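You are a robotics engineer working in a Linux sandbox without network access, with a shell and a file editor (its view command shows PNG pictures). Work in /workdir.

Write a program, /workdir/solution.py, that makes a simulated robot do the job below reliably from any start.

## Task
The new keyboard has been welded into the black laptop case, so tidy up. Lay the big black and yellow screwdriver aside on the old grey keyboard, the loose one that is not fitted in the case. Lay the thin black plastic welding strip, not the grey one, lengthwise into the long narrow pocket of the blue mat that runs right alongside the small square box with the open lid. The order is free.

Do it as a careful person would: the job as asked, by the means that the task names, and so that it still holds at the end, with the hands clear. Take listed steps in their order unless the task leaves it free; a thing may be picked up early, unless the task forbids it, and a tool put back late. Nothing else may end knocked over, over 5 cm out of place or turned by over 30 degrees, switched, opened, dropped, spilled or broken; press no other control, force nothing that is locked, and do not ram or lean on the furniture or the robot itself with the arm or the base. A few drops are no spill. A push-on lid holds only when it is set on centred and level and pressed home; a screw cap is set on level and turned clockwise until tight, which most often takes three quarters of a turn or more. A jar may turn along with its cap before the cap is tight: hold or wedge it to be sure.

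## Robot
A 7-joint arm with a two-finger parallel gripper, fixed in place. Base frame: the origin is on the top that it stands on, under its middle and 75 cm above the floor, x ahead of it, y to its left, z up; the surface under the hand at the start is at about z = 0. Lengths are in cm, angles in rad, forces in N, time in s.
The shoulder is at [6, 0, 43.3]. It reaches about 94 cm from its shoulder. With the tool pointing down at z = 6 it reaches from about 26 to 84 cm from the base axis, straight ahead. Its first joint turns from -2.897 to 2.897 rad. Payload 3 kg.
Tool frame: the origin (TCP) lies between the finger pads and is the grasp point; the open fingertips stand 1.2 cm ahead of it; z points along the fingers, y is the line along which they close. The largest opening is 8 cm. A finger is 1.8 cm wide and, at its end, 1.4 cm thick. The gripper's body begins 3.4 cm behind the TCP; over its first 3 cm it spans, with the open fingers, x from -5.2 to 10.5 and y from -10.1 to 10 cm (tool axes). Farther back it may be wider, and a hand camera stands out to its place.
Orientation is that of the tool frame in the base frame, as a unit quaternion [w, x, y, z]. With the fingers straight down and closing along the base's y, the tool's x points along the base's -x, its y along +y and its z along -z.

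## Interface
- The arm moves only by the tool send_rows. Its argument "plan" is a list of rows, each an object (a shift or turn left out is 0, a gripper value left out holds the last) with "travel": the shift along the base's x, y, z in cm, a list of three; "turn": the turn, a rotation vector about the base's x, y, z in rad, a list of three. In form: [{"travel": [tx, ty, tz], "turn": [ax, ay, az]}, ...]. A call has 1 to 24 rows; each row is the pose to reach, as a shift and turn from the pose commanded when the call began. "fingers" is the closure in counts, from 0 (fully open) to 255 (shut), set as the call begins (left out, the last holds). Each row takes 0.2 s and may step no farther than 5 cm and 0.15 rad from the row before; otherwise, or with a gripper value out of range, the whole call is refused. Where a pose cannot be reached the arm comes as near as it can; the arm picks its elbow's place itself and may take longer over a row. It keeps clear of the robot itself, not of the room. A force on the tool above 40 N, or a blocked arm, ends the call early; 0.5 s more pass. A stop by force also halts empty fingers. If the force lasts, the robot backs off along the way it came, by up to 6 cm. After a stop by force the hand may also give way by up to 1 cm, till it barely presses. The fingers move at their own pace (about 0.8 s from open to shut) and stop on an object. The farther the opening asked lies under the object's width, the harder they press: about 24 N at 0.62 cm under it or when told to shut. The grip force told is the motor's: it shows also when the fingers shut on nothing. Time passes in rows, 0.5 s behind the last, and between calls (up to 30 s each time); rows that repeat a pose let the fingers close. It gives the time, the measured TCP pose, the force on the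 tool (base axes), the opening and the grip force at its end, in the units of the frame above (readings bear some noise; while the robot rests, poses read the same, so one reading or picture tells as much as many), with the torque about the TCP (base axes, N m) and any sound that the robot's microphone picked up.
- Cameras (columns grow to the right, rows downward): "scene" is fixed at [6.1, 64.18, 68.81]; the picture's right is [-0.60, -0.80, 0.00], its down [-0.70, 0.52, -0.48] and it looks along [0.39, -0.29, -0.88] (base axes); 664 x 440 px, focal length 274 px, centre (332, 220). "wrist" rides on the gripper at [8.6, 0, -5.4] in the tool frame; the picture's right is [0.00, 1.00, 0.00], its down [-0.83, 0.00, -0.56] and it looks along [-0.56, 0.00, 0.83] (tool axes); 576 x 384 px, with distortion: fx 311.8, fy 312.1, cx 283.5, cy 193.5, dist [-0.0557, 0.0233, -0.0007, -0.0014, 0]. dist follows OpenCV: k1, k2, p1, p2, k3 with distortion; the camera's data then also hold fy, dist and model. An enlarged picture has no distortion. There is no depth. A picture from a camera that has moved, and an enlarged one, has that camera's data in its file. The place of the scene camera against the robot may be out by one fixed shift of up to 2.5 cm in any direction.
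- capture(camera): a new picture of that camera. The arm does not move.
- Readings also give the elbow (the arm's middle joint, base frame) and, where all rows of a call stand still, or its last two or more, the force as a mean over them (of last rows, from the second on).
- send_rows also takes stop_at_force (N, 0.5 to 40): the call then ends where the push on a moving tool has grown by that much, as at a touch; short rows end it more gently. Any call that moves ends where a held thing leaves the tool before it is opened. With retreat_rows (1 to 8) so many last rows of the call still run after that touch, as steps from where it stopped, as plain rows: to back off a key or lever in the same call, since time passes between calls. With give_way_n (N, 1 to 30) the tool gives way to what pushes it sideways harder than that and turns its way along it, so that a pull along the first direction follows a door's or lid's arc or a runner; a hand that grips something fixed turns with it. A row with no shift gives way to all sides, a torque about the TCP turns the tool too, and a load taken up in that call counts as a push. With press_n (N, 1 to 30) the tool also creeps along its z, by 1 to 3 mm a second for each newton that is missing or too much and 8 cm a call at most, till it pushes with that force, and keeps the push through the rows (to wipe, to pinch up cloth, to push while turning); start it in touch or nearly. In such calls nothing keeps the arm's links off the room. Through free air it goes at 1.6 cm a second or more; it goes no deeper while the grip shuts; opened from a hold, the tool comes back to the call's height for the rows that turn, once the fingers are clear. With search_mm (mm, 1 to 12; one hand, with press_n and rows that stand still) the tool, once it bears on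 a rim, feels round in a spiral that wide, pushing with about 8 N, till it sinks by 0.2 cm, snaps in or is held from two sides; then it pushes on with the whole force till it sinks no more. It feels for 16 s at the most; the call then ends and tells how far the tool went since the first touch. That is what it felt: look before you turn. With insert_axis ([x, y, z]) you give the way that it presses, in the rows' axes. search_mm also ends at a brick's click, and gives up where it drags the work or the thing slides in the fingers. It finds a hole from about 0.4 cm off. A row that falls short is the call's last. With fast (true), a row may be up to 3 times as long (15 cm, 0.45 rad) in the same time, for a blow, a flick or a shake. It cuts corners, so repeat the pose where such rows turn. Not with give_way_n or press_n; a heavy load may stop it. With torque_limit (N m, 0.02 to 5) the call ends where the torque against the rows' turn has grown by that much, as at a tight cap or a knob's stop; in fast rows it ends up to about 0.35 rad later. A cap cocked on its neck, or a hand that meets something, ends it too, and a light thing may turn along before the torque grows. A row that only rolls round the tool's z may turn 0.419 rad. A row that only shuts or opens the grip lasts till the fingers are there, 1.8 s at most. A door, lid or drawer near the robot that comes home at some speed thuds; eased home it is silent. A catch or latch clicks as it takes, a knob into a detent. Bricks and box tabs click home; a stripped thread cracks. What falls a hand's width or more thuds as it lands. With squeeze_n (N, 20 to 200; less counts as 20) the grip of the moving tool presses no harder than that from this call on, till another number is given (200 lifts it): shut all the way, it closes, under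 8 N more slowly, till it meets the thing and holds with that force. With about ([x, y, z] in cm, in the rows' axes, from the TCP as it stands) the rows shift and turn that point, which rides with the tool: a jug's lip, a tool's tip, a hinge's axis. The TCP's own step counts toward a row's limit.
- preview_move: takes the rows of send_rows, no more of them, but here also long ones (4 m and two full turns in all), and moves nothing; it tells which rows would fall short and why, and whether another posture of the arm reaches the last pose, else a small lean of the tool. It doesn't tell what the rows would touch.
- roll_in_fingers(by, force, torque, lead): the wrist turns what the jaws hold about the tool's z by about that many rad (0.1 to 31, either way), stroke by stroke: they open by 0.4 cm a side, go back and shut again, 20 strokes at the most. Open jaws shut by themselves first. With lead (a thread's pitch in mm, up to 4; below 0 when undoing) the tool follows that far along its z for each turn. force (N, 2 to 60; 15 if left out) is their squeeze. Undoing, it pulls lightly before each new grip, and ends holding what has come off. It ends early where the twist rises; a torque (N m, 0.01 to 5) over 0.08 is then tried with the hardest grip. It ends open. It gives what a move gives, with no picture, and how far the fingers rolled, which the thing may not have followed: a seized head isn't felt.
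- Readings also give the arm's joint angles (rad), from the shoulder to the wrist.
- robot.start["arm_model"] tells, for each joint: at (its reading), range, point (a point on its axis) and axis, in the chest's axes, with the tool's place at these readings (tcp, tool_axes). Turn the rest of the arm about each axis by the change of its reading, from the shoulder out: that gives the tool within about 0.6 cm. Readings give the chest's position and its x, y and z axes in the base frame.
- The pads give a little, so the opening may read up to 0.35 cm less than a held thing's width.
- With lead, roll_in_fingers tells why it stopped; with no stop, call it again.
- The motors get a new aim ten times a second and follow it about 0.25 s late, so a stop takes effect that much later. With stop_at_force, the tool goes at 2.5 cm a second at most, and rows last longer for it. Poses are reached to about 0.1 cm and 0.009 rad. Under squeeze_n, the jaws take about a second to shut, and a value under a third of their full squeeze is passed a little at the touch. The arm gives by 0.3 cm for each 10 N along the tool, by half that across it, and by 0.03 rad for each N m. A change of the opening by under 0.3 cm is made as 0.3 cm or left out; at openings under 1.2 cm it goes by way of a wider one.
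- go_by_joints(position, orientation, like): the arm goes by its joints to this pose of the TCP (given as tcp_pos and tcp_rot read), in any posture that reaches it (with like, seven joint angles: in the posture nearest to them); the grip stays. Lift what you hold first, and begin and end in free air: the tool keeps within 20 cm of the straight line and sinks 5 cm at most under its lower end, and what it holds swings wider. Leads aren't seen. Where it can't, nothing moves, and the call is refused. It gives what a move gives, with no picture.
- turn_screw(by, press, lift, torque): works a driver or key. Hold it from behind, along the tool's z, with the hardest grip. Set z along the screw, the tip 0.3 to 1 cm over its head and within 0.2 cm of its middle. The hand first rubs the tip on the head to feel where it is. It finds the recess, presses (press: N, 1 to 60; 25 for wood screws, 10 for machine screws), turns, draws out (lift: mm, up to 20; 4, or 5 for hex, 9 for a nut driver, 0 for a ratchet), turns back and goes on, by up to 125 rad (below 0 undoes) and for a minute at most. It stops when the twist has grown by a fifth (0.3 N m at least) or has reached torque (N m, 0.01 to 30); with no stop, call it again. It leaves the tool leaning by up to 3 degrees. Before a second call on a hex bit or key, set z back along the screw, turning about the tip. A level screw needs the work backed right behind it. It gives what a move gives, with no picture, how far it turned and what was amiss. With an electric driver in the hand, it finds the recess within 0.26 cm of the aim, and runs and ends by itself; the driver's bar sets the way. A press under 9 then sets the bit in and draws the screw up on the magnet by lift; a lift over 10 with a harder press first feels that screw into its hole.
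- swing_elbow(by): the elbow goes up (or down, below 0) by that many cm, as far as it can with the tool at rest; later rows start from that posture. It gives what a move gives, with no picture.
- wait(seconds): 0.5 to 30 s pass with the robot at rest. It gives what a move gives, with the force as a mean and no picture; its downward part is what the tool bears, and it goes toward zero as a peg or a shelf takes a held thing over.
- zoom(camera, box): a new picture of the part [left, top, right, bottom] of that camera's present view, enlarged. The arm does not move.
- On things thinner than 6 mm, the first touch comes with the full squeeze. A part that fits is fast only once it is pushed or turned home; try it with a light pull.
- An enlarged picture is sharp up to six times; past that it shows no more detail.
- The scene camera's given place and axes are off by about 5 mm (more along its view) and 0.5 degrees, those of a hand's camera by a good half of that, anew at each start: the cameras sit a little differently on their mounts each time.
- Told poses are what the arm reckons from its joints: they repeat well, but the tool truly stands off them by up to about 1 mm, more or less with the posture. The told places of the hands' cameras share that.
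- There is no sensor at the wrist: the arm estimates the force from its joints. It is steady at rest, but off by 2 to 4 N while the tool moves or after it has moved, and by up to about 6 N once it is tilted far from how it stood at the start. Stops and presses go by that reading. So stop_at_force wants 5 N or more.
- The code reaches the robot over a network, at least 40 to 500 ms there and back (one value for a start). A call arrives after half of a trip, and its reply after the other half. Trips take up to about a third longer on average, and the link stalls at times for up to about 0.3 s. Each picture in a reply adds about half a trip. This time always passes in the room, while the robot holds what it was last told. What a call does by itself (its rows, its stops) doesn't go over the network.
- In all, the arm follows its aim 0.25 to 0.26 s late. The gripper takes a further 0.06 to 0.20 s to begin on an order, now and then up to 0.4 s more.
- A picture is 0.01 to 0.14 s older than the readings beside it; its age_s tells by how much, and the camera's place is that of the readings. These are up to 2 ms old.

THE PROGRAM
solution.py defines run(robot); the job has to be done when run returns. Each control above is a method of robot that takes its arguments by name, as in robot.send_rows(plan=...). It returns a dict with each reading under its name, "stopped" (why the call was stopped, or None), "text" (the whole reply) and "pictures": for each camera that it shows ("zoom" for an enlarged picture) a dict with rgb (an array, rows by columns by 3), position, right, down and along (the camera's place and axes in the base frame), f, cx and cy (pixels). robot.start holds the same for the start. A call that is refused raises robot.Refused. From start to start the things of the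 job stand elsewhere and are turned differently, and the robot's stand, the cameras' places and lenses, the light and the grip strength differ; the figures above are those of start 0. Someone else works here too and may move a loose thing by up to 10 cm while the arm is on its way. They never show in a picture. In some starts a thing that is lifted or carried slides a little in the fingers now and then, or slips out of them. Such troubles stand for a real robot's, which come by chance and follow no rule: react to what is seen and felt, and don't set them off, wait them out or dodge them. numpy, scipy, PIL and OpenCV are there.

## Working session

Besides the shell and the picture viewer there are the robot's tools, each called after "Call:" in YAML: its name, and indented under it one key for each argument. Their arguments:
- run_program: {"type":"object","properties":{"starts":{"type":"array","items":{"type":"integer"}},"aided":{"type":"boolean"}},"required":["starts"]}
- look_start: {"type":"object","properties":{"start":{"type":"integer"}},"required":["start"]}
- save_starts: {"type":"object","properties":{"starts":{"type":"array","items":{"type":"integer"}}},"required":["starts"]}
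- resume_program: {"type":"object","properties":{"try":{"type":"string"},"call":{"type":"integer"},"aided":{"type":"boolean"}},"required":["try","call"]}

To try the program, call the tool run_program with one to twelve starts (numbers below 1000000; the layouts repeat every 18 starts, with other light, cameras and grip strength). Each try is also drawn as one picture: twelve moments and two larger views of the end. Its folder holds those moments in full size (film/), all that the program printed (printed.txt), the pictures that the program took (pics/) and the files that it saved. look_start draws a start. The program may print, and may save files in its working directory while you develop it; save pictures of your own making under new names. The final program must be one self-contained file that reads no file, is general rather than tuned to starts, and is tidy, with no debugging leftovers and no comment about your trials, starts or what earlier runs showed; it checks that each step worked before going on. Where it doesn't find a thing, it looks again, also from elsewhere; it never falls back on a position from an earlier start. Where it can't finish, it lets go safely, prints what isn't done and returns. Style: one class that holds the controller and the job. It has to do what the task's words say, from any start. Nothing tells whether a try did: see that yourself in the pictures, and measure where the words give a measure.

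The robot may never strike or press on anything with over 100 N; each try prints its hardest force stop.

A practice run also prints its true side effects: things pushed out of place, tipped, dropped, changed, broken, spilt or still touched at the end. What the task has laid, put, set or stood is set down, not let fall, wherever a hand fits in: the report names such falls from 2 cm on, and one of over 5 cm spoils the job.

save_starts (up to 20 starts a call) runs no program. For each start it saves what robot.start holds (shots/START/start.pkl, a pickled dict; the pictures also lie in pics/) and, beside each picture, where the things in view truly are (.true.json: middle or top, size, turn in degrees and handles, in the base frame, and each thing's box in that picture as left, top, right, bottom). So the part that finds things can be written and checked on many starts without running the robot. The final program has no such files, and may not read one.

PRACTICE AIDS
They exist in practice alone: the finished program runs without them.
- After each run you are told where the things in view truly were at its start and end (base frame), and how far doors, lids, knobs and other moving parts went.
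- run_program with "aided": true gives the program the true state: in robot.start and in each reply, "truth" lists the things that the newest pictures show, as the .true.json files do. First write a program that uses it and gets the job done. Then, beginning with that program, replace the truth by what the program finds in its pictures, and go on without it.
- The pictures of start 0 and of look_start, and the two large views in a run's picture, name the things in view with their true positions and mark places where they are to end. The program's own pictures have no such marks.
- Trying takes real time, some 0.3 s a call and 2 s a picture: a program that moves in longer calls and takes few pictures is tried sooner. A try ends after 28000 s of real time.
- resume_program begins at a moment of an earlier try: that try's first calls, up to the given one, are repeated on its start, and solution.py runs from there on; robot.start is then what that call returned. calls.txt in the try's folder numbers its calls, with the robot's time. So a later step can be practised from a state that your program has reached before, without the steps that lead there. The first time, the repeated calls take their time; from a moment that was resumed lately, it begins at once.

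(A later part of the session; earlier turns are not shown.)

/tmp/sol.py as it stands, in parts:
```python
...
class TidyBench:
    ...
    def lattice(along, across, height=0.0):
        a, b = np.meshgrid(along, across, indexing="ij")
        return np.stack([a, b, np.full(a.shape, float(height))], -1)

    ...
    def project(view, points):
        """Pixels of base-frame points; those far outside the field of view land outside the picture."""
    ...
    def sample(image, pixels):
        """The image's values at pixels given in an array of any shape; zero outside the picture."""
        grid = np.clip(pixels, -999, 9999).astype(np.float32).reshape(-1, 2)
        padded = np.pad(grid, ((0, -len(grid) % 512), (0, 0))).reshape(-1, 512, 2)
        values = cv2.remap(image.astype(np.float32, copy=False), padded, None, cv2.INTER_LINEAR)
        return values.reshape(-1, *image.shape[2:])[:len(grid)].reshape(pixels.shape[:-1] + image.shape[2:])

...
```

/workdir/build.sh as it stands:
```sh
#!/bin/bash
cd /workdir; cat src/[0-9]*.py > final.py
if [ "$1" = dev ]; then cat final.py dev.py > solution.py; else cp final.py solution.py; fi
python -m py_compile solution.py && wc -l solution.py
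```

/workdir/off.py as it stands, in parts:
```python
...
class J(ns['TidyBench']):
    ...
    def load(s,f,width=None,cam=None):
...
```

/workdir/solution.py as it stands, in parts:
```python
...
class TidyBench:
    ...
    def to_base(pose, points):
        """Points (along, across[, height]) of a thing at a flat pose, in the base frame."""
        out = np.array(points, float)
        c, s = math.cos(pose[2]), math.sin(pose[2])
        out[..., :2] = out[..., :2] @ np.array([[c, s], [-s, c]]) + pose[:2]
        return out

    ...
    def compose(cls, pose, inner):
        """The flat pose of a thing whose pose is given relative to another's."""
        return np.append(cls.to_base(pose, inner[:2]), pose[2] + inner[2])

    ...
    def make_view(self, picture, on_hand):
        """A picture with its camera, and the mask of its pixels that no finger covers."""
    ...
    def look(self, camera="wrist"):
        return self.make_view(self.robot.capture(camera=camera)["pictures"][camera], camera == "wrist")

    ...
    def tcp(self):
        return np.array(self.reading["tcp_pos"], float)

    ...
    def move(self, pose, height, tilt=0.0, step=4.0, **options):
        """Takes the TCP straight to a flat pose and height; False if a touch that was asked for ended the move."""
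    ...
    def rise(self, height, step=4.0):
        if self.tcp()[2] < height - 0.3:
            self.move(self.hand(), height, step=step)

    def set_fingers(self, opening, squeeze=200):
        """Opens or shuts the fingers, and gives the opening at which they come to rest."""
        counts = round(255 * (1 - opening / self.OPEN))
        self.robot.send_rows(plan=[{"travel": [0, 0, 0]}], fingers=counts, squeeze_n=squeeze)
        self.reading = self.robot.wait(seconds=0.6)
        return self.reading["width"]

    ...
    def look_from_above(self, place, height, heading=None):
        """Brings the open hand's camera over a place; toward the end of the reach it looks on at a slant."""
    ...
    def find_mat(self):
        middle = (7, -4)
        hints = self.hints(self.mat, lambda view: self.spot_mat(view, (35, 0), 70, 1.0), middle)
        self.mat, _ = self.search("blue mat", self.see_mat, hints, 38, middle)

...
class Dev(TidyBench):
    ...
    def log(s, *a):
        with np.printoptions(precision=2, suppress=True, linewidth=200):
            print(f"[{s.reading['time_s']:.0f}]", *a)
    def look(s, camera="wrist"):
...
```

```bash
cd /workdir; grep -n -A45 "strip_is_laid False" runs/011_start1/log.txt | cut -c1-200 | head -70
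```

```text
38:[58]    strip_is_laid False
39-[58]    plan_strip_grip (np.float64(0.9000000000000039), np.float64(0.6), np.float64(0.19999999999999996))
40-[58]    plan_strip_grip (np.float64(0.9000000000000039), np.float64(0.6), np.float64(0.19999999999999996))
41-[65]    set_fingers 2.24
42-[70] look 13 wrist [38.03  4.13  2.7 ] 2.24 ('big flat ', [28.3, 40.4, 1.7], 171.0, 36) ('black pla', [37.8, 3.2, 0.7], 74.0, 0) ('old lapto', [28.7, 40.2, 0.3], 170.0, 0)
43-      share 0.92[70]    fit_pocket [36.64 -2.46  1.57  0.08]
44-      share 0.92[70]    fit_strip [ 5.86 -1.08 -0.28  0.69 -0.01]
45-[70]    plan_strip_grip (np.float64(1.0000000000000044), np.float64(0.6), np.float64(0.19999999999999996))
46-[73] look 14 wrist [38.07  4.38  2.46] 2.24 ('big flat ', [28.3, 40.4, 1.7], 171.0, 36) ('black pla', [37.8, 3.2, 0.7], 74.0, 0) ('old lapto', [28.7, 40.2, 0.3], 170.0, 0)
47-      share 0.91[73]    fit_pocket [36.63 -2.46  1.57  0.1 ]
48-      share 0.89[73]    fit_strip [ 5.81 -1.08 -0.28  0.71 -0.01]
49-[73]    plan_strip_grip (np.float64(1.100000000000005), np.float64(0.6), np.float64(0.19999999999999996))
50-[80]    set_fingers 0.0
51-Trouble: the fingers did not close on the strip
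52-[84]    set_fingers 2.41
53-[84]    release (array([38.03,  4.45,  2.03]), (array([ 6.91, -1.38, -0.28]), np.float64(0.7304239873976306)))
54-[88] look 15 wrist [41.27  2.49 13.67] 7.98 ('big flat ', [28.3, 40.4, 1.7], 171.0, 36) ('black pla', [37.6, 3.2, 0.7], 75.0, 0) ('old lapto', [28.7, 40.2, 0.3], 170.0, 0)
55-      share 1.00[88]    fit_pocket [36.61 -2.62  1.57 -0.01]
56-      share 0.89[88]    fit_strip [ 5.9  -0.93 -0.26  0.66 -0.  ]
57:[88]    strip_is_laid False
58-[88]    plan_strip_grip (np.float64(1.7000000000000046), np.float64(0.6), np.float64(0.19999999999999996))
59-[88]    plan_strip_grip (np.float64(1.7000000000000046), np.float64(0.6), np.float64(0.19999999999999996))
60-[95]    set_fingers 2.21
61-[100] look 16 wrist [38.    4.85  2.78] 2.21 ('big flat ', [28.3, 40.4, 1.7], 171.0, 36) ('black pla', [37.6, 3.2, 0.7], 75.0, 0) ('old lapto', [28.7, 40.2, 0.3], 170.0, 0)
62-      share 0.90[100]    fit_pocket [36.61 -2.45  1.57  0.1 ]
63-      share 0.95[100]    fit_strip [ 5.9  -0.92 -0.25  0.69 -0.01]
64-[100]    plan_strip_grip (np.float64(1.8000000000000052), np.float64(0.6), np.float64(0.19999999999999996))
65-[103] look 17 wrist [38.01  5.23  2.43] 2.21 ('big flat ', [28.3, 40.4, 1.7], 171.0, 36) ('black pla', [37.6, 3.2, 0.7], 75.0, 0) ('old lapto', [28.7, 40.2, 0.3], 170.0, 0)
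66-      share 0.91[103]    fit_pocket [36.6  -2.43  1.57  0.08]
67-      share 0.90[103]    fit_strip [ 5.89 -0.92 -0.26  0.71 -0.01]
68-[103]    plan_strip_grip (np.float64(1.7000000000000046), np.float64(0.6), np.float64(0.19999999999999996))
69-[109]    set_fingers 1.65
70-[109]    pick_strip [-1.67  0.    0.    0.06  0.  ]
71-[113] look 18 wrist [36.88 -0.77  2.5 ] 1.65 ('big flat ', [28.3, 40.4, 1.7], 171.0, 36) ('black pla', [36.9, -2.7, 1.4], 90.0, 2) ('old lapto', [28.7, 40.2, 0.3], 170.0, 0)
72-      share 0.97[113]    fit_pocket [36.62 -2.41  1.57  0.04]
73-      share 0.96[113]    fit_strip [-0.03 -0.23 -0.    1.34 -0.01]
74-[119]    set_fingers 2.44
75-[119]    release (array([36.9 , -0.72,  2.06]), (array([ 1.69, -0.28, -0.01]), np.float64(0.818813818941499)))
76-[125] look 19 wrist [40.85 -0.36 13.64] 7.98 ('big flat ', [28.3, 40.4, 1.7], 171.0, 36) ('black pla', [36.9, -2.7, 0.3], 89.0, 0) ('old lapto', [28.7, 40.2, 0.3], 170.0, 0)
77-      share 1.00[125]    fit_pocket [36.61 -2.64  1.57 -0.01]
78-      share 1.00[125]    fit_strip [-0.01 -0.23 -0.01  0.26  0.  ]
79-[125]    strip_is_laid True
80-[129] look 20 wrist [30.74 43.06 26.69] 7.98 ('big flat ', [28.3, 40.4, 1.7], 171.0, 36) ('black pla', [36.9, -2.7, 0.3], 89.0, 0) ('old lapto', [28.7, 40.2, 0.3], 170.0, 0)
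81-[129]    spot_keyboard [28.45 39.75  2.98]
82-[129]    spot_driver [28.45 40.55  6.13]
83-[129]    driver_is_laid True
84-Done: the screwdriver on the loose keyboard
85-Done: the black strip in the long pocket
```

```bash
cd /workdir; cat pk.py; python pk.py m.png 2 1.2 runs/011_start7 v010 v011 v012 v013
```

```text
import sys,pickle
from PIL import Image
out,cols,scale,d=sys.argv[1],int(sys.argv[2]),float(sys.argv[3]),sys.argv[4]
ims=[]
for n in sys.argv[5:]:
    p=pickle.load(open(f'{d}/{n}.pkl','rb'))['pictures']
    ims.append(Image.fromarray(list(p.values())[-1]['rgb']))
ims=[im.resize((int(im.width*scale),int(im.height*scale)),Image.LANCZOS) for im in ims]
w=max(i.width for i in ims);h=max(i.height for i in ims)
M=Image.new('RGB',(cols*w,h*((len(ims)+cols-1)//cols)))
for i,im in enumerate(ims): M.paste(im,((i%cols)*w,(i//cols)*h))
M.save(out)
```

View /workdir/m.png

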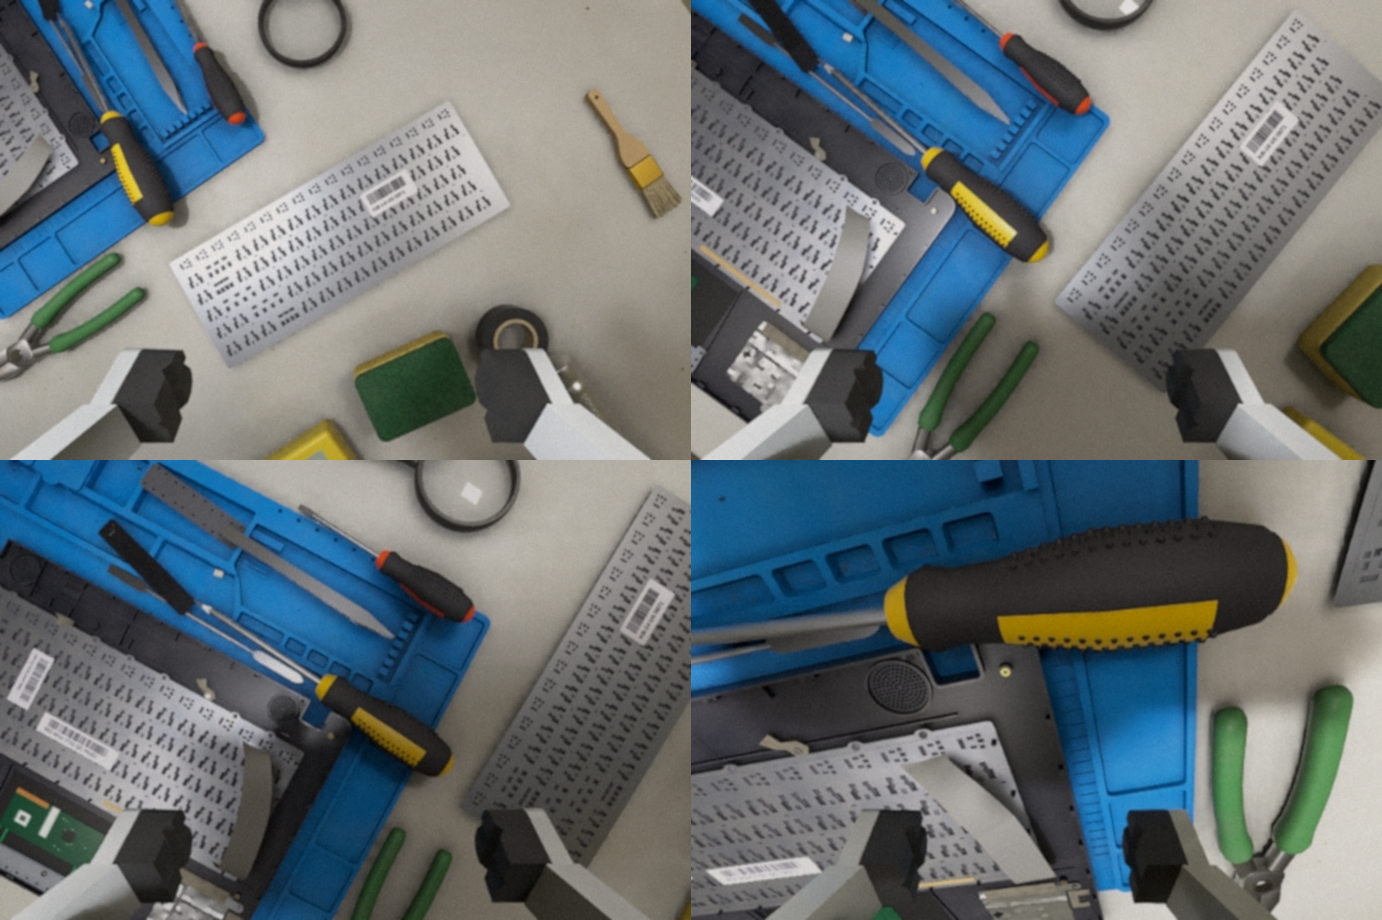

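```bash
cd /workdir; python - <<'E'
import pickle
d=pickle.load(open('runs/011_start7/v002.pkl','rb'))
for t in d['truth']:
    print({k:v for k,v in t.items() if k not in('box',)})
E
cat off.py
```

```text
{'name': 'big flat screwdriver', 'centre': [53.7, 4.0, 2.0], 'size': [23.3, 3.4, 3.3], 'yaw': -115.0, 'tilt': 17, 'foot_top_z': [-0.9, 4.9]}
{'name': 'old laptop keyboard', 'centre': [27.9, 40.9, 0.3], 'size': [31.0, 11.6, 0.5], 'yaw': 176.0, 'tilt': 0, 'foot_top_z': [0.0, 0.5]}
{'name': 'black plastic strip', 'centre': [37.8, 3.2, 0.7], 'size': [9.7, 1.8, 0.2], 'yaw': 74.0, 'tilt': 0, 'foot_top_z': [0.6, 0.8]}
{'name': 'long mat pocket', 'top': [36.7, -2.7, 0.2], 'size': [10.4, 3.0], 'yaw': 90.0}
{'name': 'new laptop keyboard', 'centre': [49.8, 5.7, 0.6], 'size': [31.0, 13.0, 0.7], 'yaw': 90.0, 'tilt': 0, 'foot_top_z': [0.2, 0.9]}
{'name': 'silicone repair mat', 'centre': [44.3, 6.7, 0.4], 'size': [45.4, 31.6, 0.8], 'yaw': 90.0, 'tilt': 0, 'foot_top_z': [0.0, 0.8]}
{'name': 'keyboard flat lead end', 'centre': [48.0, 18.6, 3.3], 'moves': 'turns', 'axis': [-0.42, 0.91, 0.0], 'pivot': [50.7, 19.9, 3.6], 'now': -0.0, 'shut_open': [-25.0, 150.0]}
{'name': 'steel pry tool', 'centre': [39.6, 9.4, 0.4], 'size': [18.3, 0.8, 0.3], 'yaw': 88.0, 'tilt': 0, 'foot_top_z': [0.2, 0.5]}
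{'name': 'laptop top case', 'centre': [52.9, 6.0, 0.6], 'size': [35.4, 24.0, 0.9], 'yaw': 90.0, 'tilt': 0, 'foot_top_z': [0.2, 1.1]}
{'name': 'plastic chip', 'centre': [35.5, 8.4, 0.3], 'size': [0.7, 0.5, 0.2], 'yaw': 98.0, 'tilt': 0, 'foot_top_z': [0.2, 0.4]}
{'name': 'keyboard flat lead', 'centre': [53.3, 20.4, 2.8], 'moves': 'turns', 'axis': [0.02, 1.0, 0.0], 'pivot': [55.7, 19.9, 0.8], 'now': -0.1, 'shut_open': [-25.0, 150.0]}
{'name': 'grey plastic strip', 'centre': [31.8, 4.2, 0.6], 'size': [9.1, 2.2, 0.2], 'yaw': 83.0, 'tilt': 4, 'foot_top_z': [0.2, 1.1]}
{'name': 'tweezers arm', 'centre': [33.0, 14.6, 1.1], 'moves': 'turns', 'axis': [-1.0, 0.08, 0.0], 'pivot': [32.4, 7.7, 1.0], 'now': -0.0, 'shut_open': [0.0, 3.0]}
{'name': 'steel tweezers', 'centre': [33.0, 15.1, 0.6], 'size': [15.8, 1.1, 0.1], 'yaw': 86.0, 'tilt': 3, 'foot_top_z': [0.2, 1.0]}
{'name': 'second parts box lid', 'centre': [32.0, -6.6, 0.9], 'handles': [[35.4, -7.0, 0.9]], 'moves': 'turns', 'axis': [0.0, -1.0, 0.0], 'pivot': [28.5, -7.0, 0.9], 'now': -0.0, 'shut_open': [0.0, 186.0]}
{'name': 'first parts box lid', 'centre': [32.0, -11.1, 0.9], 'handles': [[35.4, -11.0, 0.9]], 'moves': 'turns', 'axis': [0.0, -1.0, 0.0], 'pivot': [28.5, -11.0, 0.9], 'now': -0.0, 'shut_open': [0.0, 186.0]}
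import glob,pickle,numpy as np,cv2,math,importlib,sys,time
from scipy.spatial.transform import Rotation as Rot
src=''.join(open(f).read() for f in sorted(glob.glob('/workdir/src/[0-9]*.py')))
ns={}; open('/tmp/sol.py','w').write(src); exec(compile(src,'/tmp/sol.py','exec'),ns)
class J(ns['TidyBench']):
    def __init__(s): s.mount=np.zeros(4); s.mat=None; s.table=0.0
    def tcp(s): return s._p
    def tool(s): return s._R
    def load(s,f,width=None,cam=None):
        r=pickle.load(open(f,'rb')); k=cam or list(r['pictures'])[-1]; p=r['pictures'][k]
        if k=='scene': return s.make_view(p,False)
        M=np.array([p['right'],p['down'],p['along']])
        if 'tcp_pos' in r:
            q=r['tcp_rot']; s._R=Rot.from_quat([*q[1:],q[0]]); s._p=np.array(r['tcp_pos']); s.reading={'width':r['width']}
            s._M=M@s._R.as_matrix(); s._c=s._R.inv().apply(p['position']-s._p)
        else:
            s._R=Rot.from_matrix(M.T@s._M); s._p=p['position']-s._R.apply(s._c); s.reading={'width':width or 7.99}
        v=s.make_view(p,True); v['truth']={t['name']:t for t in r.get('truth',[])}; return v
def draw(j,v,P,col=(255,0,0),sc=2,im=None):
    if im is None: im=cv2.resize(v['rgb'].clip(0,255).astype(np.uint8),None,fx=sc,fy=sc,interpolation=cv2.INTER_CUBIC)
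    for u in j.project(v,P).reshape(-1,2): cv2.circle(im,tuple(((u+.5)*sc-.5).round().astype(int).tolist()),1,col,-1)
    return im
def sheet(ims,cols,f='pics/a.png'):
    h=max(i.shape[0] for i in ims);w=max(i.shape[1] for i in ims)
    M=np.zeros((h*((len(ims)+cols-1)//cols),w*cols,3),np.uint8)
    for k,i in enumerate(ims):
        if i.ndim==2: i=np.dstack([i]*3)
        M[(k//cols)*h:(k//cols)*h+i.shape[0],(k%cols)*w:(k%cols)*w+i.shape[1]]=i
    cv2.imwrite(f,M[...,::-1])
def cal(s):
    j=J(); d=f'runs/009_start{s}/'
    vs=[j.load(d+n+'.pkl') for n in ('start','over','kb','sd')]
    assert j.calibrate(vs); return j,d
```

```bash
cd /workdir; cat > col1.py <<'E'

class Col(Dev):
    def truth(s, name):
        r = s.robot.capture(camera='scene')
        for t in r.get('truth', []):
            if t['name'] == name: return t
        r = s.robot.capture(camera='wrist')
        for t in r.get('truth', []):
            if t['name'] == name: return t
    def run(s):
        s.first_view = s.make_view(s.reading['pictures']['wrist'], True)
        s.find_mat()
        rng = np.random.default_rng(int(abs(s.robot.start['tcp_pos'][0]*1000)))
        for k in range(9):
            try:
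                t = s.truth('big flat screwdriver')
                if t is None:
                    s.look_from_above((45, 10), 30); t = s.truth('big flat screwdriver')
                    if t is None: break
                d = np.array([*t['centre'][:2], math.radians(t['yaw']) + math.pi])
                s.look_from_above(s.to_base(d, (2, 0)) + rng.uniform(-12, 12, 2), 33); s.look()
                s.look_from_above(s.to_base(d, (2, 0)) + rng.uniform(-3, 3, 2), 30); s.look()
                grip = s.compose(d, (4.5, 0, 0))
                s.move(grip, 13); s.set_fingers(5.5)
                for h, st in ((7.5, 2), (4, 1), (2.25, .25)):
                    s.move(grip, h, step=st, stop_at_force=6); s.look()
                w = s.set_fingers(0); s.log('w', w, s.tcp())
                s.rise(8, 1)
                goal = np.array([rng.uniform(28, 58), rng.uniform(0, 48), 0.0])
                goal[2] = math.atan2(goal[1], goal[0]) + rng.uniform(-1.2, 2.6)
                s.move(goal, 8, step=3); s.move(goal, 5.5, step=1, stop_at_force=8); s.look()
                roll = rng.uniform(-.7, .7); ax = np.array([math.cos(goal[2]), math.sin(goal[2]), 0])
                s.rise(7.5)
                s.reading = s.robot.send_rows(plan=[{'turn': (ax * roll * (i + 1) / 6).tolist()} for i in range(6)])
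                s.set_fingers(6)
                s.reading = s.robot.send_rows(plan=[{'travel': [0, 0, 1.5 * (i + 1)], 'turn': (-ax * roll * (i + 1) / 6).tolist()} for i in range(6)])
            except (RuntimeError, s.robot.Refused) as e:
                s.log('ERR', e); s.set_fingers(6); s.rise(14)
def run(robot):
    import io, contextlib
    buf = io.StringIO()
    try:
        with contextlib.redirect_stdout(buf): Col(robot).run()
    finally: open('log.txt', 'w').write(buf.getvalue())
E
./build.sh dev; cat col1.py >> solution.py
```

```text
943 solution.py
```

Call:
run_program:
  starts: [7,9,12,14]
  aided: true

```text
start 7: the program ran to its end; ended at 278 s after 210 calls; force stops 0; side effects: big flat screwdriver was let fall 5 cm into its place; picture: runs/012_start7/film.png
truly, at the start (base frame, cm): big flat screwdriver middle [53.7, 4.0, 2.0], turned -115.0 degrees; old laptop keyboard middle [27.9, 40.9, 0.3], turned 176.0 degrees; black plastic strip middle [37.8, 3.2, 0.7], turned 74.0 degrees; long mat pocket top [36.7, -2.7, 0.2], turned 90.0 degrees; keyboard flat lead end middle [48.0, 18.6, 3.3], turned to -0.0 degrees (shut -25.0, open 150.0); keyboard flat lead middle [53.3, 20.4, 2.8], turned to -0.1 degrees (shut -25.0, open 150.0); pliers middle [55.1, 32.3, 0.8], turned 2.0 degrees; steel pry tool middle [39.6, 9.4, 0.4], turned 88.0 degrees; laptop top case middle [52.9, 6.0, 0.6], turned 90.0 degrees; new laptop keyboard middle [49.8, 5.7, 0.6], turned 90.0 degrees; tweezers arm middle [33.0, 14.6, 1.1], turned to -0.0 degrees (shut 0.0, open 3.0); steel tweezers middle [33.0, 15.1, 0.6], turned 86.0 degrees; small screwdriver middle [28.9, 19.5, 1.7], turned -96.0 degrees; silicone repair mat middle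 [44.3, 6.7, 0.4], turned 90.0 degrees; grey plastic strip middle [31.8, 4.2, 0.6], turned 83.0 degrees; magnifying glass middle [20.0, 17.0, 0.9], turned 95.0 degrees
truly, at the end (base frame, cm): big flat screwdriver middle [54.3, 36.8, 1.6], turned -36.0 degrees; old laptop keyboard middle [27.9, 40.9, 0.3], turned 176.0 degrees; black plastic strip middle [37.7, 2.9, 0.7], turned 90.0 degrees; long mat pocket top [36.7, -2.7, 0.2], turned 90.0 degrees; pliers middle [55.2, 32.2, 0.8], turned 3.0 degrees; keyboard flat lead middle [52.9, 20.4, 2.1], turned to -14.3 degrees (shut -25.0, open 150.0); tip thermometer middle [44.0, 58.0, 1.6], turned 90.0 degrees; thermometer switch middle [48.8, 60.3, 3.1], turned to -12.0 degrees (shut -12.0, open 12.0); keyboard flat lead end middle [47.6, 18.6, 1.6], turned to 4.5 degrees (shut -25.0, open 150.0); sponge middle [30.0, 56.0, 1.6]; small screwdriver middle [28.9, 19.5, 1.7], turned -101.0 degrees; tweezers arm middle [32.9, 14.6, 1.1], turned to -0.0 degrees (shut 0.0, open 3.0); steel tweezers middle [32.9, 15.1, 0.6], turned 86.0 degrees; steel pry tool middle [39.6, 9.4, 0.4], turned 88.0 degrees; laptop top case middle [53.0, 6.0, 0.6], turned 90.0 degrees; new laptop keyboard middle [49.9, 5.7, 0.6], turned 90.0 degrees
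truly, parts that move: keyboard flat lead end turns from -25 (shut) to 150 (open) degrees: -0 at the start, -0.3 to 4.7 on the way, 4.5 at the end; keyboard flat lead turns from -25 (shut) to 150 (open) degrees: -0.1 at the start, -14.3 to -0.1 on the way, -14.3 at the end; tweezers arm turns from 0 (shut) to 3 (open) degrees: -0 at the start, -0 to -0 on the way, -0 at the end; second parts box lid turns from 0 (shut) to 186 (open) degrees: -0 at the start, -0 to -0 on the way, -0 at the end; first parts box lid turns from 0 (shut) to 186 (open) degrees: -0 at the start, -0 to -0 on the way, -0 at the end; third parts box lid turns from 0 (shut) to 186 (open) degrees: 185.6 at the start, 185.6 to 185.8 on the way, 185.8 at the end; thermometer switch turns from -12 (shut) to 12 (open) degrees: -12 at the start, -12 to -12 on the way, -12 at the end

start 9: the program ran to its end; ended at 55 s after 61 calls; force stops 0; side effects: screwdriver was dropped, not set down; big flat screwdriver was let fall 5 cm into its place; picture: runs/012_start9/film.png
truly, at the start (base frame, cm): big flat screwdriver middle [53.7, 9.0, 2.0], turned -115.0 degrees; old laptop keyboard middle [23.2, 46.1, 0.3], turned 178.0 degrees; black plastic strip middle [37.8, 8.2, 0.7], turned 74.0 degrees; long mat pocket top [36.7, 2.3, 0.2], turned 90.0 degrees; keyboard flat lead end middle [48.0, 23.6, 3.3], turned to -0.0 degrees (shut -25.0, open 150.0); keyboard flat lead middle [53.3, 25.4, 2.8], turned to -0.1 degrees (shut -25.0, open 150.0); steel pry tool middle [39.6, 14.4, 0.4], turned 88.0 degrees; silicone repair mat middle [44.3, 11.7, 0.4], turned 90.0 degrees; new laptop keyboard middle [49.8, 10.7, 0.6], turned 90.0 degrees; tweezers arm middle [33.0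, 19.6, 1.1], turned to -0.0 degrees (shut 0.0, open 3.0); laptop top case middle [52.9, 11.0, 0.6], turned 90.0 degrees; grey plastic strip middle [31.8, 9.2, 0.6], turned 83.0 degrees; small screwdriver middle [28.9, 24.5, 1.7], turned -96.0 degrees; pliers middle [55.1, 37.3, 0.8], turned 2.0 degrees; second parts box lid middle [32.0, -1.6, 0.9], turned to -0.0 degrees (shut 0.0, open 186.0); third parts box lid middle [25.0, 2.5, 0.5], turned to 185.6 degrees (shut 0.0, open 186.0)
truly, at the end (base frame, cm): big flat screwdriver middle [35.3, 7.6, 1.9], turned -110.0 degrees; old laptop keyboard middle [23.2, 46.1, 0.3], turned 178.0 degrees; black plastic strip middle [37.8, 8.2, 0.7], turned 74.0 degrees; long mat pocket top [36.7, 2.3, 0.2], turned 90.0 degrees; grey plastic strip middle [31.8, 9.2, 0.6], turned 83.0 degrees; plastic chip middle [35.5, 13.4, 0.3], turned 98.0 degrees; tweezers arm middle [32.9, 19.6, 1.1], turned to -0.0 degrees (shut 0.0, open 3.0); steel tweezers middle [33.0, 20.1, 0.6], turned 86.0 degrees; steel pry tool middle [39.6, 14.4, 0.4], turned 88.0 degrees; silicone repair mat middle [44.3, 11.7, 0.4], turned 90.0 degrees; small screwdriver middle [28.9, 24.5, 1.7], turned -96.0 degrees; third parts box lid middle [25.0, 2.5, 0.5], turned to 185.8 degrees (shut 0.0, open 186.0); second parts box lid middle [32.0, -1.6, 0.9], turned to -0.0 degrees (shut 0.0, open 186.0); keyboard flat lead end middle [48.0, 23.6, 3.3], turned to -0.0 degrees (shut -25.0, open 150.0); new laptop keyboard middle [49.8, 10.7, 0.6], turned 90.0 degrees; magnifying glass middle [20.0, 22.0, 0.9], turned 95.0 degrees
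truly, parts that move: keyboard flat lead end turns from -25 (shut) to 150 (open) degrees: -0 at the start, -0 to -0 on the way, -0 at the end; keyboard flat lead turns from -25 (shut) to 150 (open) degrees: -0.1 at the start, -0.3 to -0.1 on the way, -0.3 at the end; tweezers arm turns from 0 (shut) to 3 (open) degrees: -0 at the start, -0 to -0 on the way, -0 at the end; second parts box lid turns from 0 (shut) to 186 (open) degrees: -0 at the start, -0 to -0 on the way, -0 at the end; third parts box lid turns from 0 (shut) to 186 (open) degrees: 185.6 at the start, 185.6 to 185.8 on the way, 185.8 at the end; first parts box lid turns from 0 (shut) to 186 (open) degrees: -0 at the start, -0 to -0 on the way, -0 at the end

start 12: the program ran to its end; ended at 250 s after 202 calls; force stops 1, the hardest at 40 N; side effects: screwdriver was dropped, not set down; big flat screwdriver was let fall 5 cm into its place; picture: runs/012_start12/film.png
truly, at the start (base frame, cm): big flat screwdriver middle [53.7, 9.0, 2.0], turned -115.0 degrees; old laptop keyboard middle [26.2, 49.1, 0.3], turned -3.0 degrees; black plastic strip middle [37.8, 8.1, 0.7], turned 74.0 degrees; long mat pocket top [36.7, 2.3, 0.2], turned 90.0 degrees; small screwdriver middle [28.9, 24.5, 1.7], turned -96.0 degrees; keyboard flat lead end middle [48.0, 23.5, 3.3], turned to -0.0 degrees (shut -25.0, open 150.0); pliers middle [55.1, 37.2, 0.8], turned 2.0 degrees; sponge middle [30.0, 61.0, 1.6]; tweezers arm middle [33.0, 19.6, 1.1], turned to -0.0 degrees (shut 0.0, open 3.0); steel tweezers middle [33.0, 20.1, 0.6], turned 86.0 degrees; keyboard flat lead middle [53.3, 25.3, 2.8], turned to -0.1 degrees (shut -25.0, open 150.0); magnifying glass middle [20.0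, 22.0, 0.9], turned 95.0 degrees; tip thermometer middle [44.0, 63.0, 1.6], turned 90.0 degrees; thermometer switch middle [48.8, 65.3, 3.1], turned to -12.0 degrees (shut -12.0, open 12.0); steel pry tool middle [39.6, 14.4, 0.4], turned 88.0 degrees; insulating tape middle [20.0, 63.0, 1.0], turned 90.0 degrees
truly, at the end (base frame, cm): big flat screwdriver middle [37.8, 25.5, 1.8], turned -90.0 degrees; old laptop keyboard middle [26.2, 49.1, 0.3], turned -2.0 degrees; black plastic strip middle [37.8, 8.1, 0.7], turned 74.0 degrees; long mat pocket top [36.7, 2.3, 0.2], turned 90.0 degrees; small screwdriver middle [28.9, 24.5, 1.7], turned -96.0 degrees; keyboard flat lead end middle [47.6, 23.5, 1.5], turned to 3.9 degrees (shut -25.0, open 150.0); tweezers arm middle [32.9, 19.8, 1.1], turned to -0.0 degrees (shut 0.0, open 3.0); steel tweezers middle [33.0, 20.3, 0.6], turned 86.0 degrees; keyboard flat lead middle [52.9, 25.4, 2.1], turned to -14.5 degrees (shut -25.0, open 150.0); steel pry tool middle [39.6, 14.4, 0.4], turned 88.0 degrees; pliers middle [55.1, 37.3, 0.8], turned 2.0 degrees; magnifying glass middle [20.0, 22.0, 0.9], turned 95.0 degrees; silicone repair mat middle [44.3, 11.7, 0.4], turned 90.0 degrees; grey plastic strip middle [31.8, 9.1, 0.6], turned 83.0 degrees; new laptop keyboard middle [49.8, 10.7, 0.6], turned 90.0 degrees; laptop top case middle [53.0, 11.0, 0.6], turned 90.0 degrees
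truly, parts that move: keyboard flat lead end turns from -25 (shut) to 150 (open) degrees: -0 at the start, -0.3 to 4.1 on the way, 3.9 at the end; tweezers arm turns from 0 (shut) to 3 (open) degrees: -0 at the start, -0 to 0.4 on the way, -0 at the end; keyboard flat lead turns from -25 (shut) to 150 (open) degrees: -0.1 at the start, -14.6 to -0.1 on the way, -14.5 at the end; thermometer switch turns from -12 (shut) to 12 (open) degrees: -12 at the start, -12 to -12 on the way, -12 at the end; second parts box lid turns from 0 (shut) to 186 (open) degrees: -0 at the start, -0 to -0 on the way, -0 at the end; first parts box lid turns from 0 (shut) to 186 (open) degrees: -0 at the start, -0 to -0 on the way, -0 at the end; third parts box lid turns from 0 (shut) to 186 (open) degrees: 185.8 at the start, 185.8 to 185.8 on the way, 185.8 at the end

start 14: the program ran to its end; ended at 107 s after 82 calls; force stops 0; side effects: big flat screwdriver was let fall 4 cm into its place; picture: runs/012_start14/film.png
truly, at the start (base frame, cm): big flat screwdriver middle [53.7, 9.0, 2.0], turned -115.0 degrees; old laptop keyboard middle [27.4, 43.5, 0.3], turned -174.0 degrees; black plastic strip middle [37.8, 8.2, 0.7], turned 74.0 degrees; long mat pocket top [36.7, 2.3, 0.2], turned 90.0 degrees; keyboard flat lead end middle [48.0, 23.6, 3.3], turned to -0.0 degrees (shut -25.0, open 150.0); keyboard flat lead middle [53.3, 25.4, 2.8], turned to -0.1 degrees (shut -25.0, open 150.0); tweezers arm middle [33.0, 19.6, 1.1], turned to -0.0 degrees (shut 0.0, open 3.0); small screwdriver middle [28.9, 24.5, 1.7], turned -96.0 degrees; steel tweezers middle [33.0, 20.1, 0.6], turned 86.0 degrees; steel pry tool middle [39.6, 14.4, 0.4], turned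 88.0 degrees; plastic chip middle [35.5, 13.4, 0.3], turned 98.0 degrees; silicone repair mat middle [44.3, 11.7, 0.4], turned 90.0 degrees; pliers middle [55.1, 37.3, 0.8], turned 2.0 degrees; new laptop keyboard middle [49.8, 10.7, 0.6], turned 90.0 degrees; grey plastic strip middle [31.8, 9.2, 0.6], turned 83.0 degrees; laptop top case middle [52.9, 11.0, 0.6], turned 90.0 degrees
truly, at the end (base frame, cm): big flat screwdriver middle [49.7, 6.0, 2.0], turned -52.0 degrees; old laptop keyboard middle [27.4, 43.5, 0.3], turned -174.0 degrees; black plastic strip middle [37.8, 8.2, 0.7], turned 74.0 degrees; long mat pocket top [36.7, 2.3, 0.2], turned 90.0 degrees; new laptop keyboard middle [49.8, 10.7, 0.6], turned 90.0 degrees; silicone repair mat middle [44.3, 11.7, 0.4], turned 90.0 degrees; laptop top case middle [52.9, 11.0, 0.6], turned 90.0 degrees; steel pry tool middle [39.6, 14.4, 0.4], turned 88.0 degrees; keyboard flat lead end middle [48.0, 23.6, 3.3], turned to -0.1 degrees (shut -25.0, open 150.0); plastic chip middle [35.5, 13.4, 0.3], turned 98.0 degrees; grey plastic strip middle [31.8, 9.2, 0.6], turned 83.0 degrees; keyboard flat lead middle [53.2, 25.4, 2.7], turned to -0.4 degrees (shut -25.0, open 150.0); tweezers arm middle [33.0, 19.6, 1.1], turned to -0.0 degrees (shut 0.0, open 3.0); steel tweezers middle [33.0, 20.1, 0.6], turned 86.0 degrees; second parts box lid middle [32.0, -1.6, 0.9], turned to -0.0 degrees (shut 0.0, open 186.0); first parts box lid middle [32.0, -6.1, 0.9], turned to -0.0 degrees (shut 0.0, open 186.0)
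truly, parts that move: keyboard flat lead end turns from -25 (shut) to 150 (open) degrees: -0 at the start, -0.1 to -0 on the way, -0.1 at the end; keyboard flat lead turns from -25 (shut) to 150 (open) degrees: -0.1 at the start, -0.4 to -0.1 on the way, -0.4 at the end; tweezers arm turns from 0 (shut) to 3 (open) degrees: -0 at the start, -0 to -0 on the way, -0 at the end; second parts box lid turns from 0 (shut) to 186 (open) degrees: -0 at the start, -0 to -0 on the way, -0 at the end; first parts box lid turns from 0 (shut) to 186 (open) degrees: -0 at the start, -0 to -0 on the way, -0 at the end; thermometer switch turns from -12 (shut) to 12 (open) degrees: -12 at the start, -12 to -12 on the way, -12 at the end; third parts box lid turns from 0 (shut) to 186 (open) degrees: 185.8 at the start, 185.8 to 185.8 on the way, 185.8 at the end
```

```bash
cd /workdir; cat > off.py <<'E'
import glob,pickle,numpy as np,cv2,math,sys,time
from scipy.spatial.transform import Rotation as Rot
src=''.join(open(f).read() for f in sorted(glob.glob('/workdir/src/[0-9]*.py')))
ns={}; open('/tmp/sol.py','w').write(src); exec(compile(src,'/tmp/sol.py','exec'),ns)
class R: start={}
class J(ns['TidyBench']):
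    def __init__(s): super().__init__(R)
    def load(s,f):
        r=pickle.load(open(f,'rb')); k=list(r['pictures'])[-1]
        s.reading=r; s.mount=r['mount']; s.mat=r['mat']
        v=s.make_view(r['pictures'][k],k=='wrist'); v['truth']={t['name']:t for t in r.get('truth',[])}; v['cam']=k; return v
def draw(j,v,P,col=(255,0,0),sc=2,im=None):
    if im is None: im=cv2.resize(v['rgb'].clip(0,255).astype(np.uint8),None,fx=sc,fy=sc,interpolation=cv2.INTER_CUBIC)
    for u in j.project(v,P).reshape(-1,2): cv2.circle(im,tuple(((u+.5)*sc-.5).round().astype(int).tolist()),1,col,-1)
    return im
def sheet(ims,cols,f='pics/a.png'):
    h=max(i.shape[0] for i in ims);w=max(i.shape[1] for i in ims)
    M=np.zeros((h*((len(ims)+cols-1)//cols),w*cols,3),np.uint8)
    for k,i in enumerate(ims):
        if i.ndim==2: i=np.dstack([i]*3)
        M[(k//cols)*h:(k//cols)*h+i.shape[0],(k%cols)*w:(k%cols)*w+i.shape[1]]=i
    cv2.imwrite(f,M[...,::-1])
def sd(v):
    t=v['truth'].get('big flat screwdriver')
    return None if t is None else np.array([*t['centre'][:2],math.radians(t['yaw'])+math.pi])
E
cat > u1.py <<'E'
from off import *
j=J(); ims=[];last=None
for f in sorted(glob.glob('runs/012*/v*.pkl')):
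    v=j.load(f)
    if v['cam']!='wrist' or j.tcp()[2]<15: continue
    d=sd(v)
    if d is None: continue
    t=v['truth']['big flat screwdriver']
    if last==t['centre']: continue
    P=j.to_base(d,j.lattice(np.arange(-13,13,.07),np.arange(-3.5,3.5,.07),t['centre'][2]))
    px=j.project(v,P)
    if j.sample(v['clear'],px).mean()<.9: continue
    last=t['centre']
    im=j.sample(v['rgb'],px).astype(np.uint8).transpose(1,0,2).copy()
    cv2.putText(im,f"{f[9:-4]} {t['tilt']} z{t['centre'][2]}",(2,10),0,.35,(255,0,0))
    ims.append(im)
print(len(ims)); sheet(ims,4)
E
python u1.py; nproc
```

```text
21
2
```

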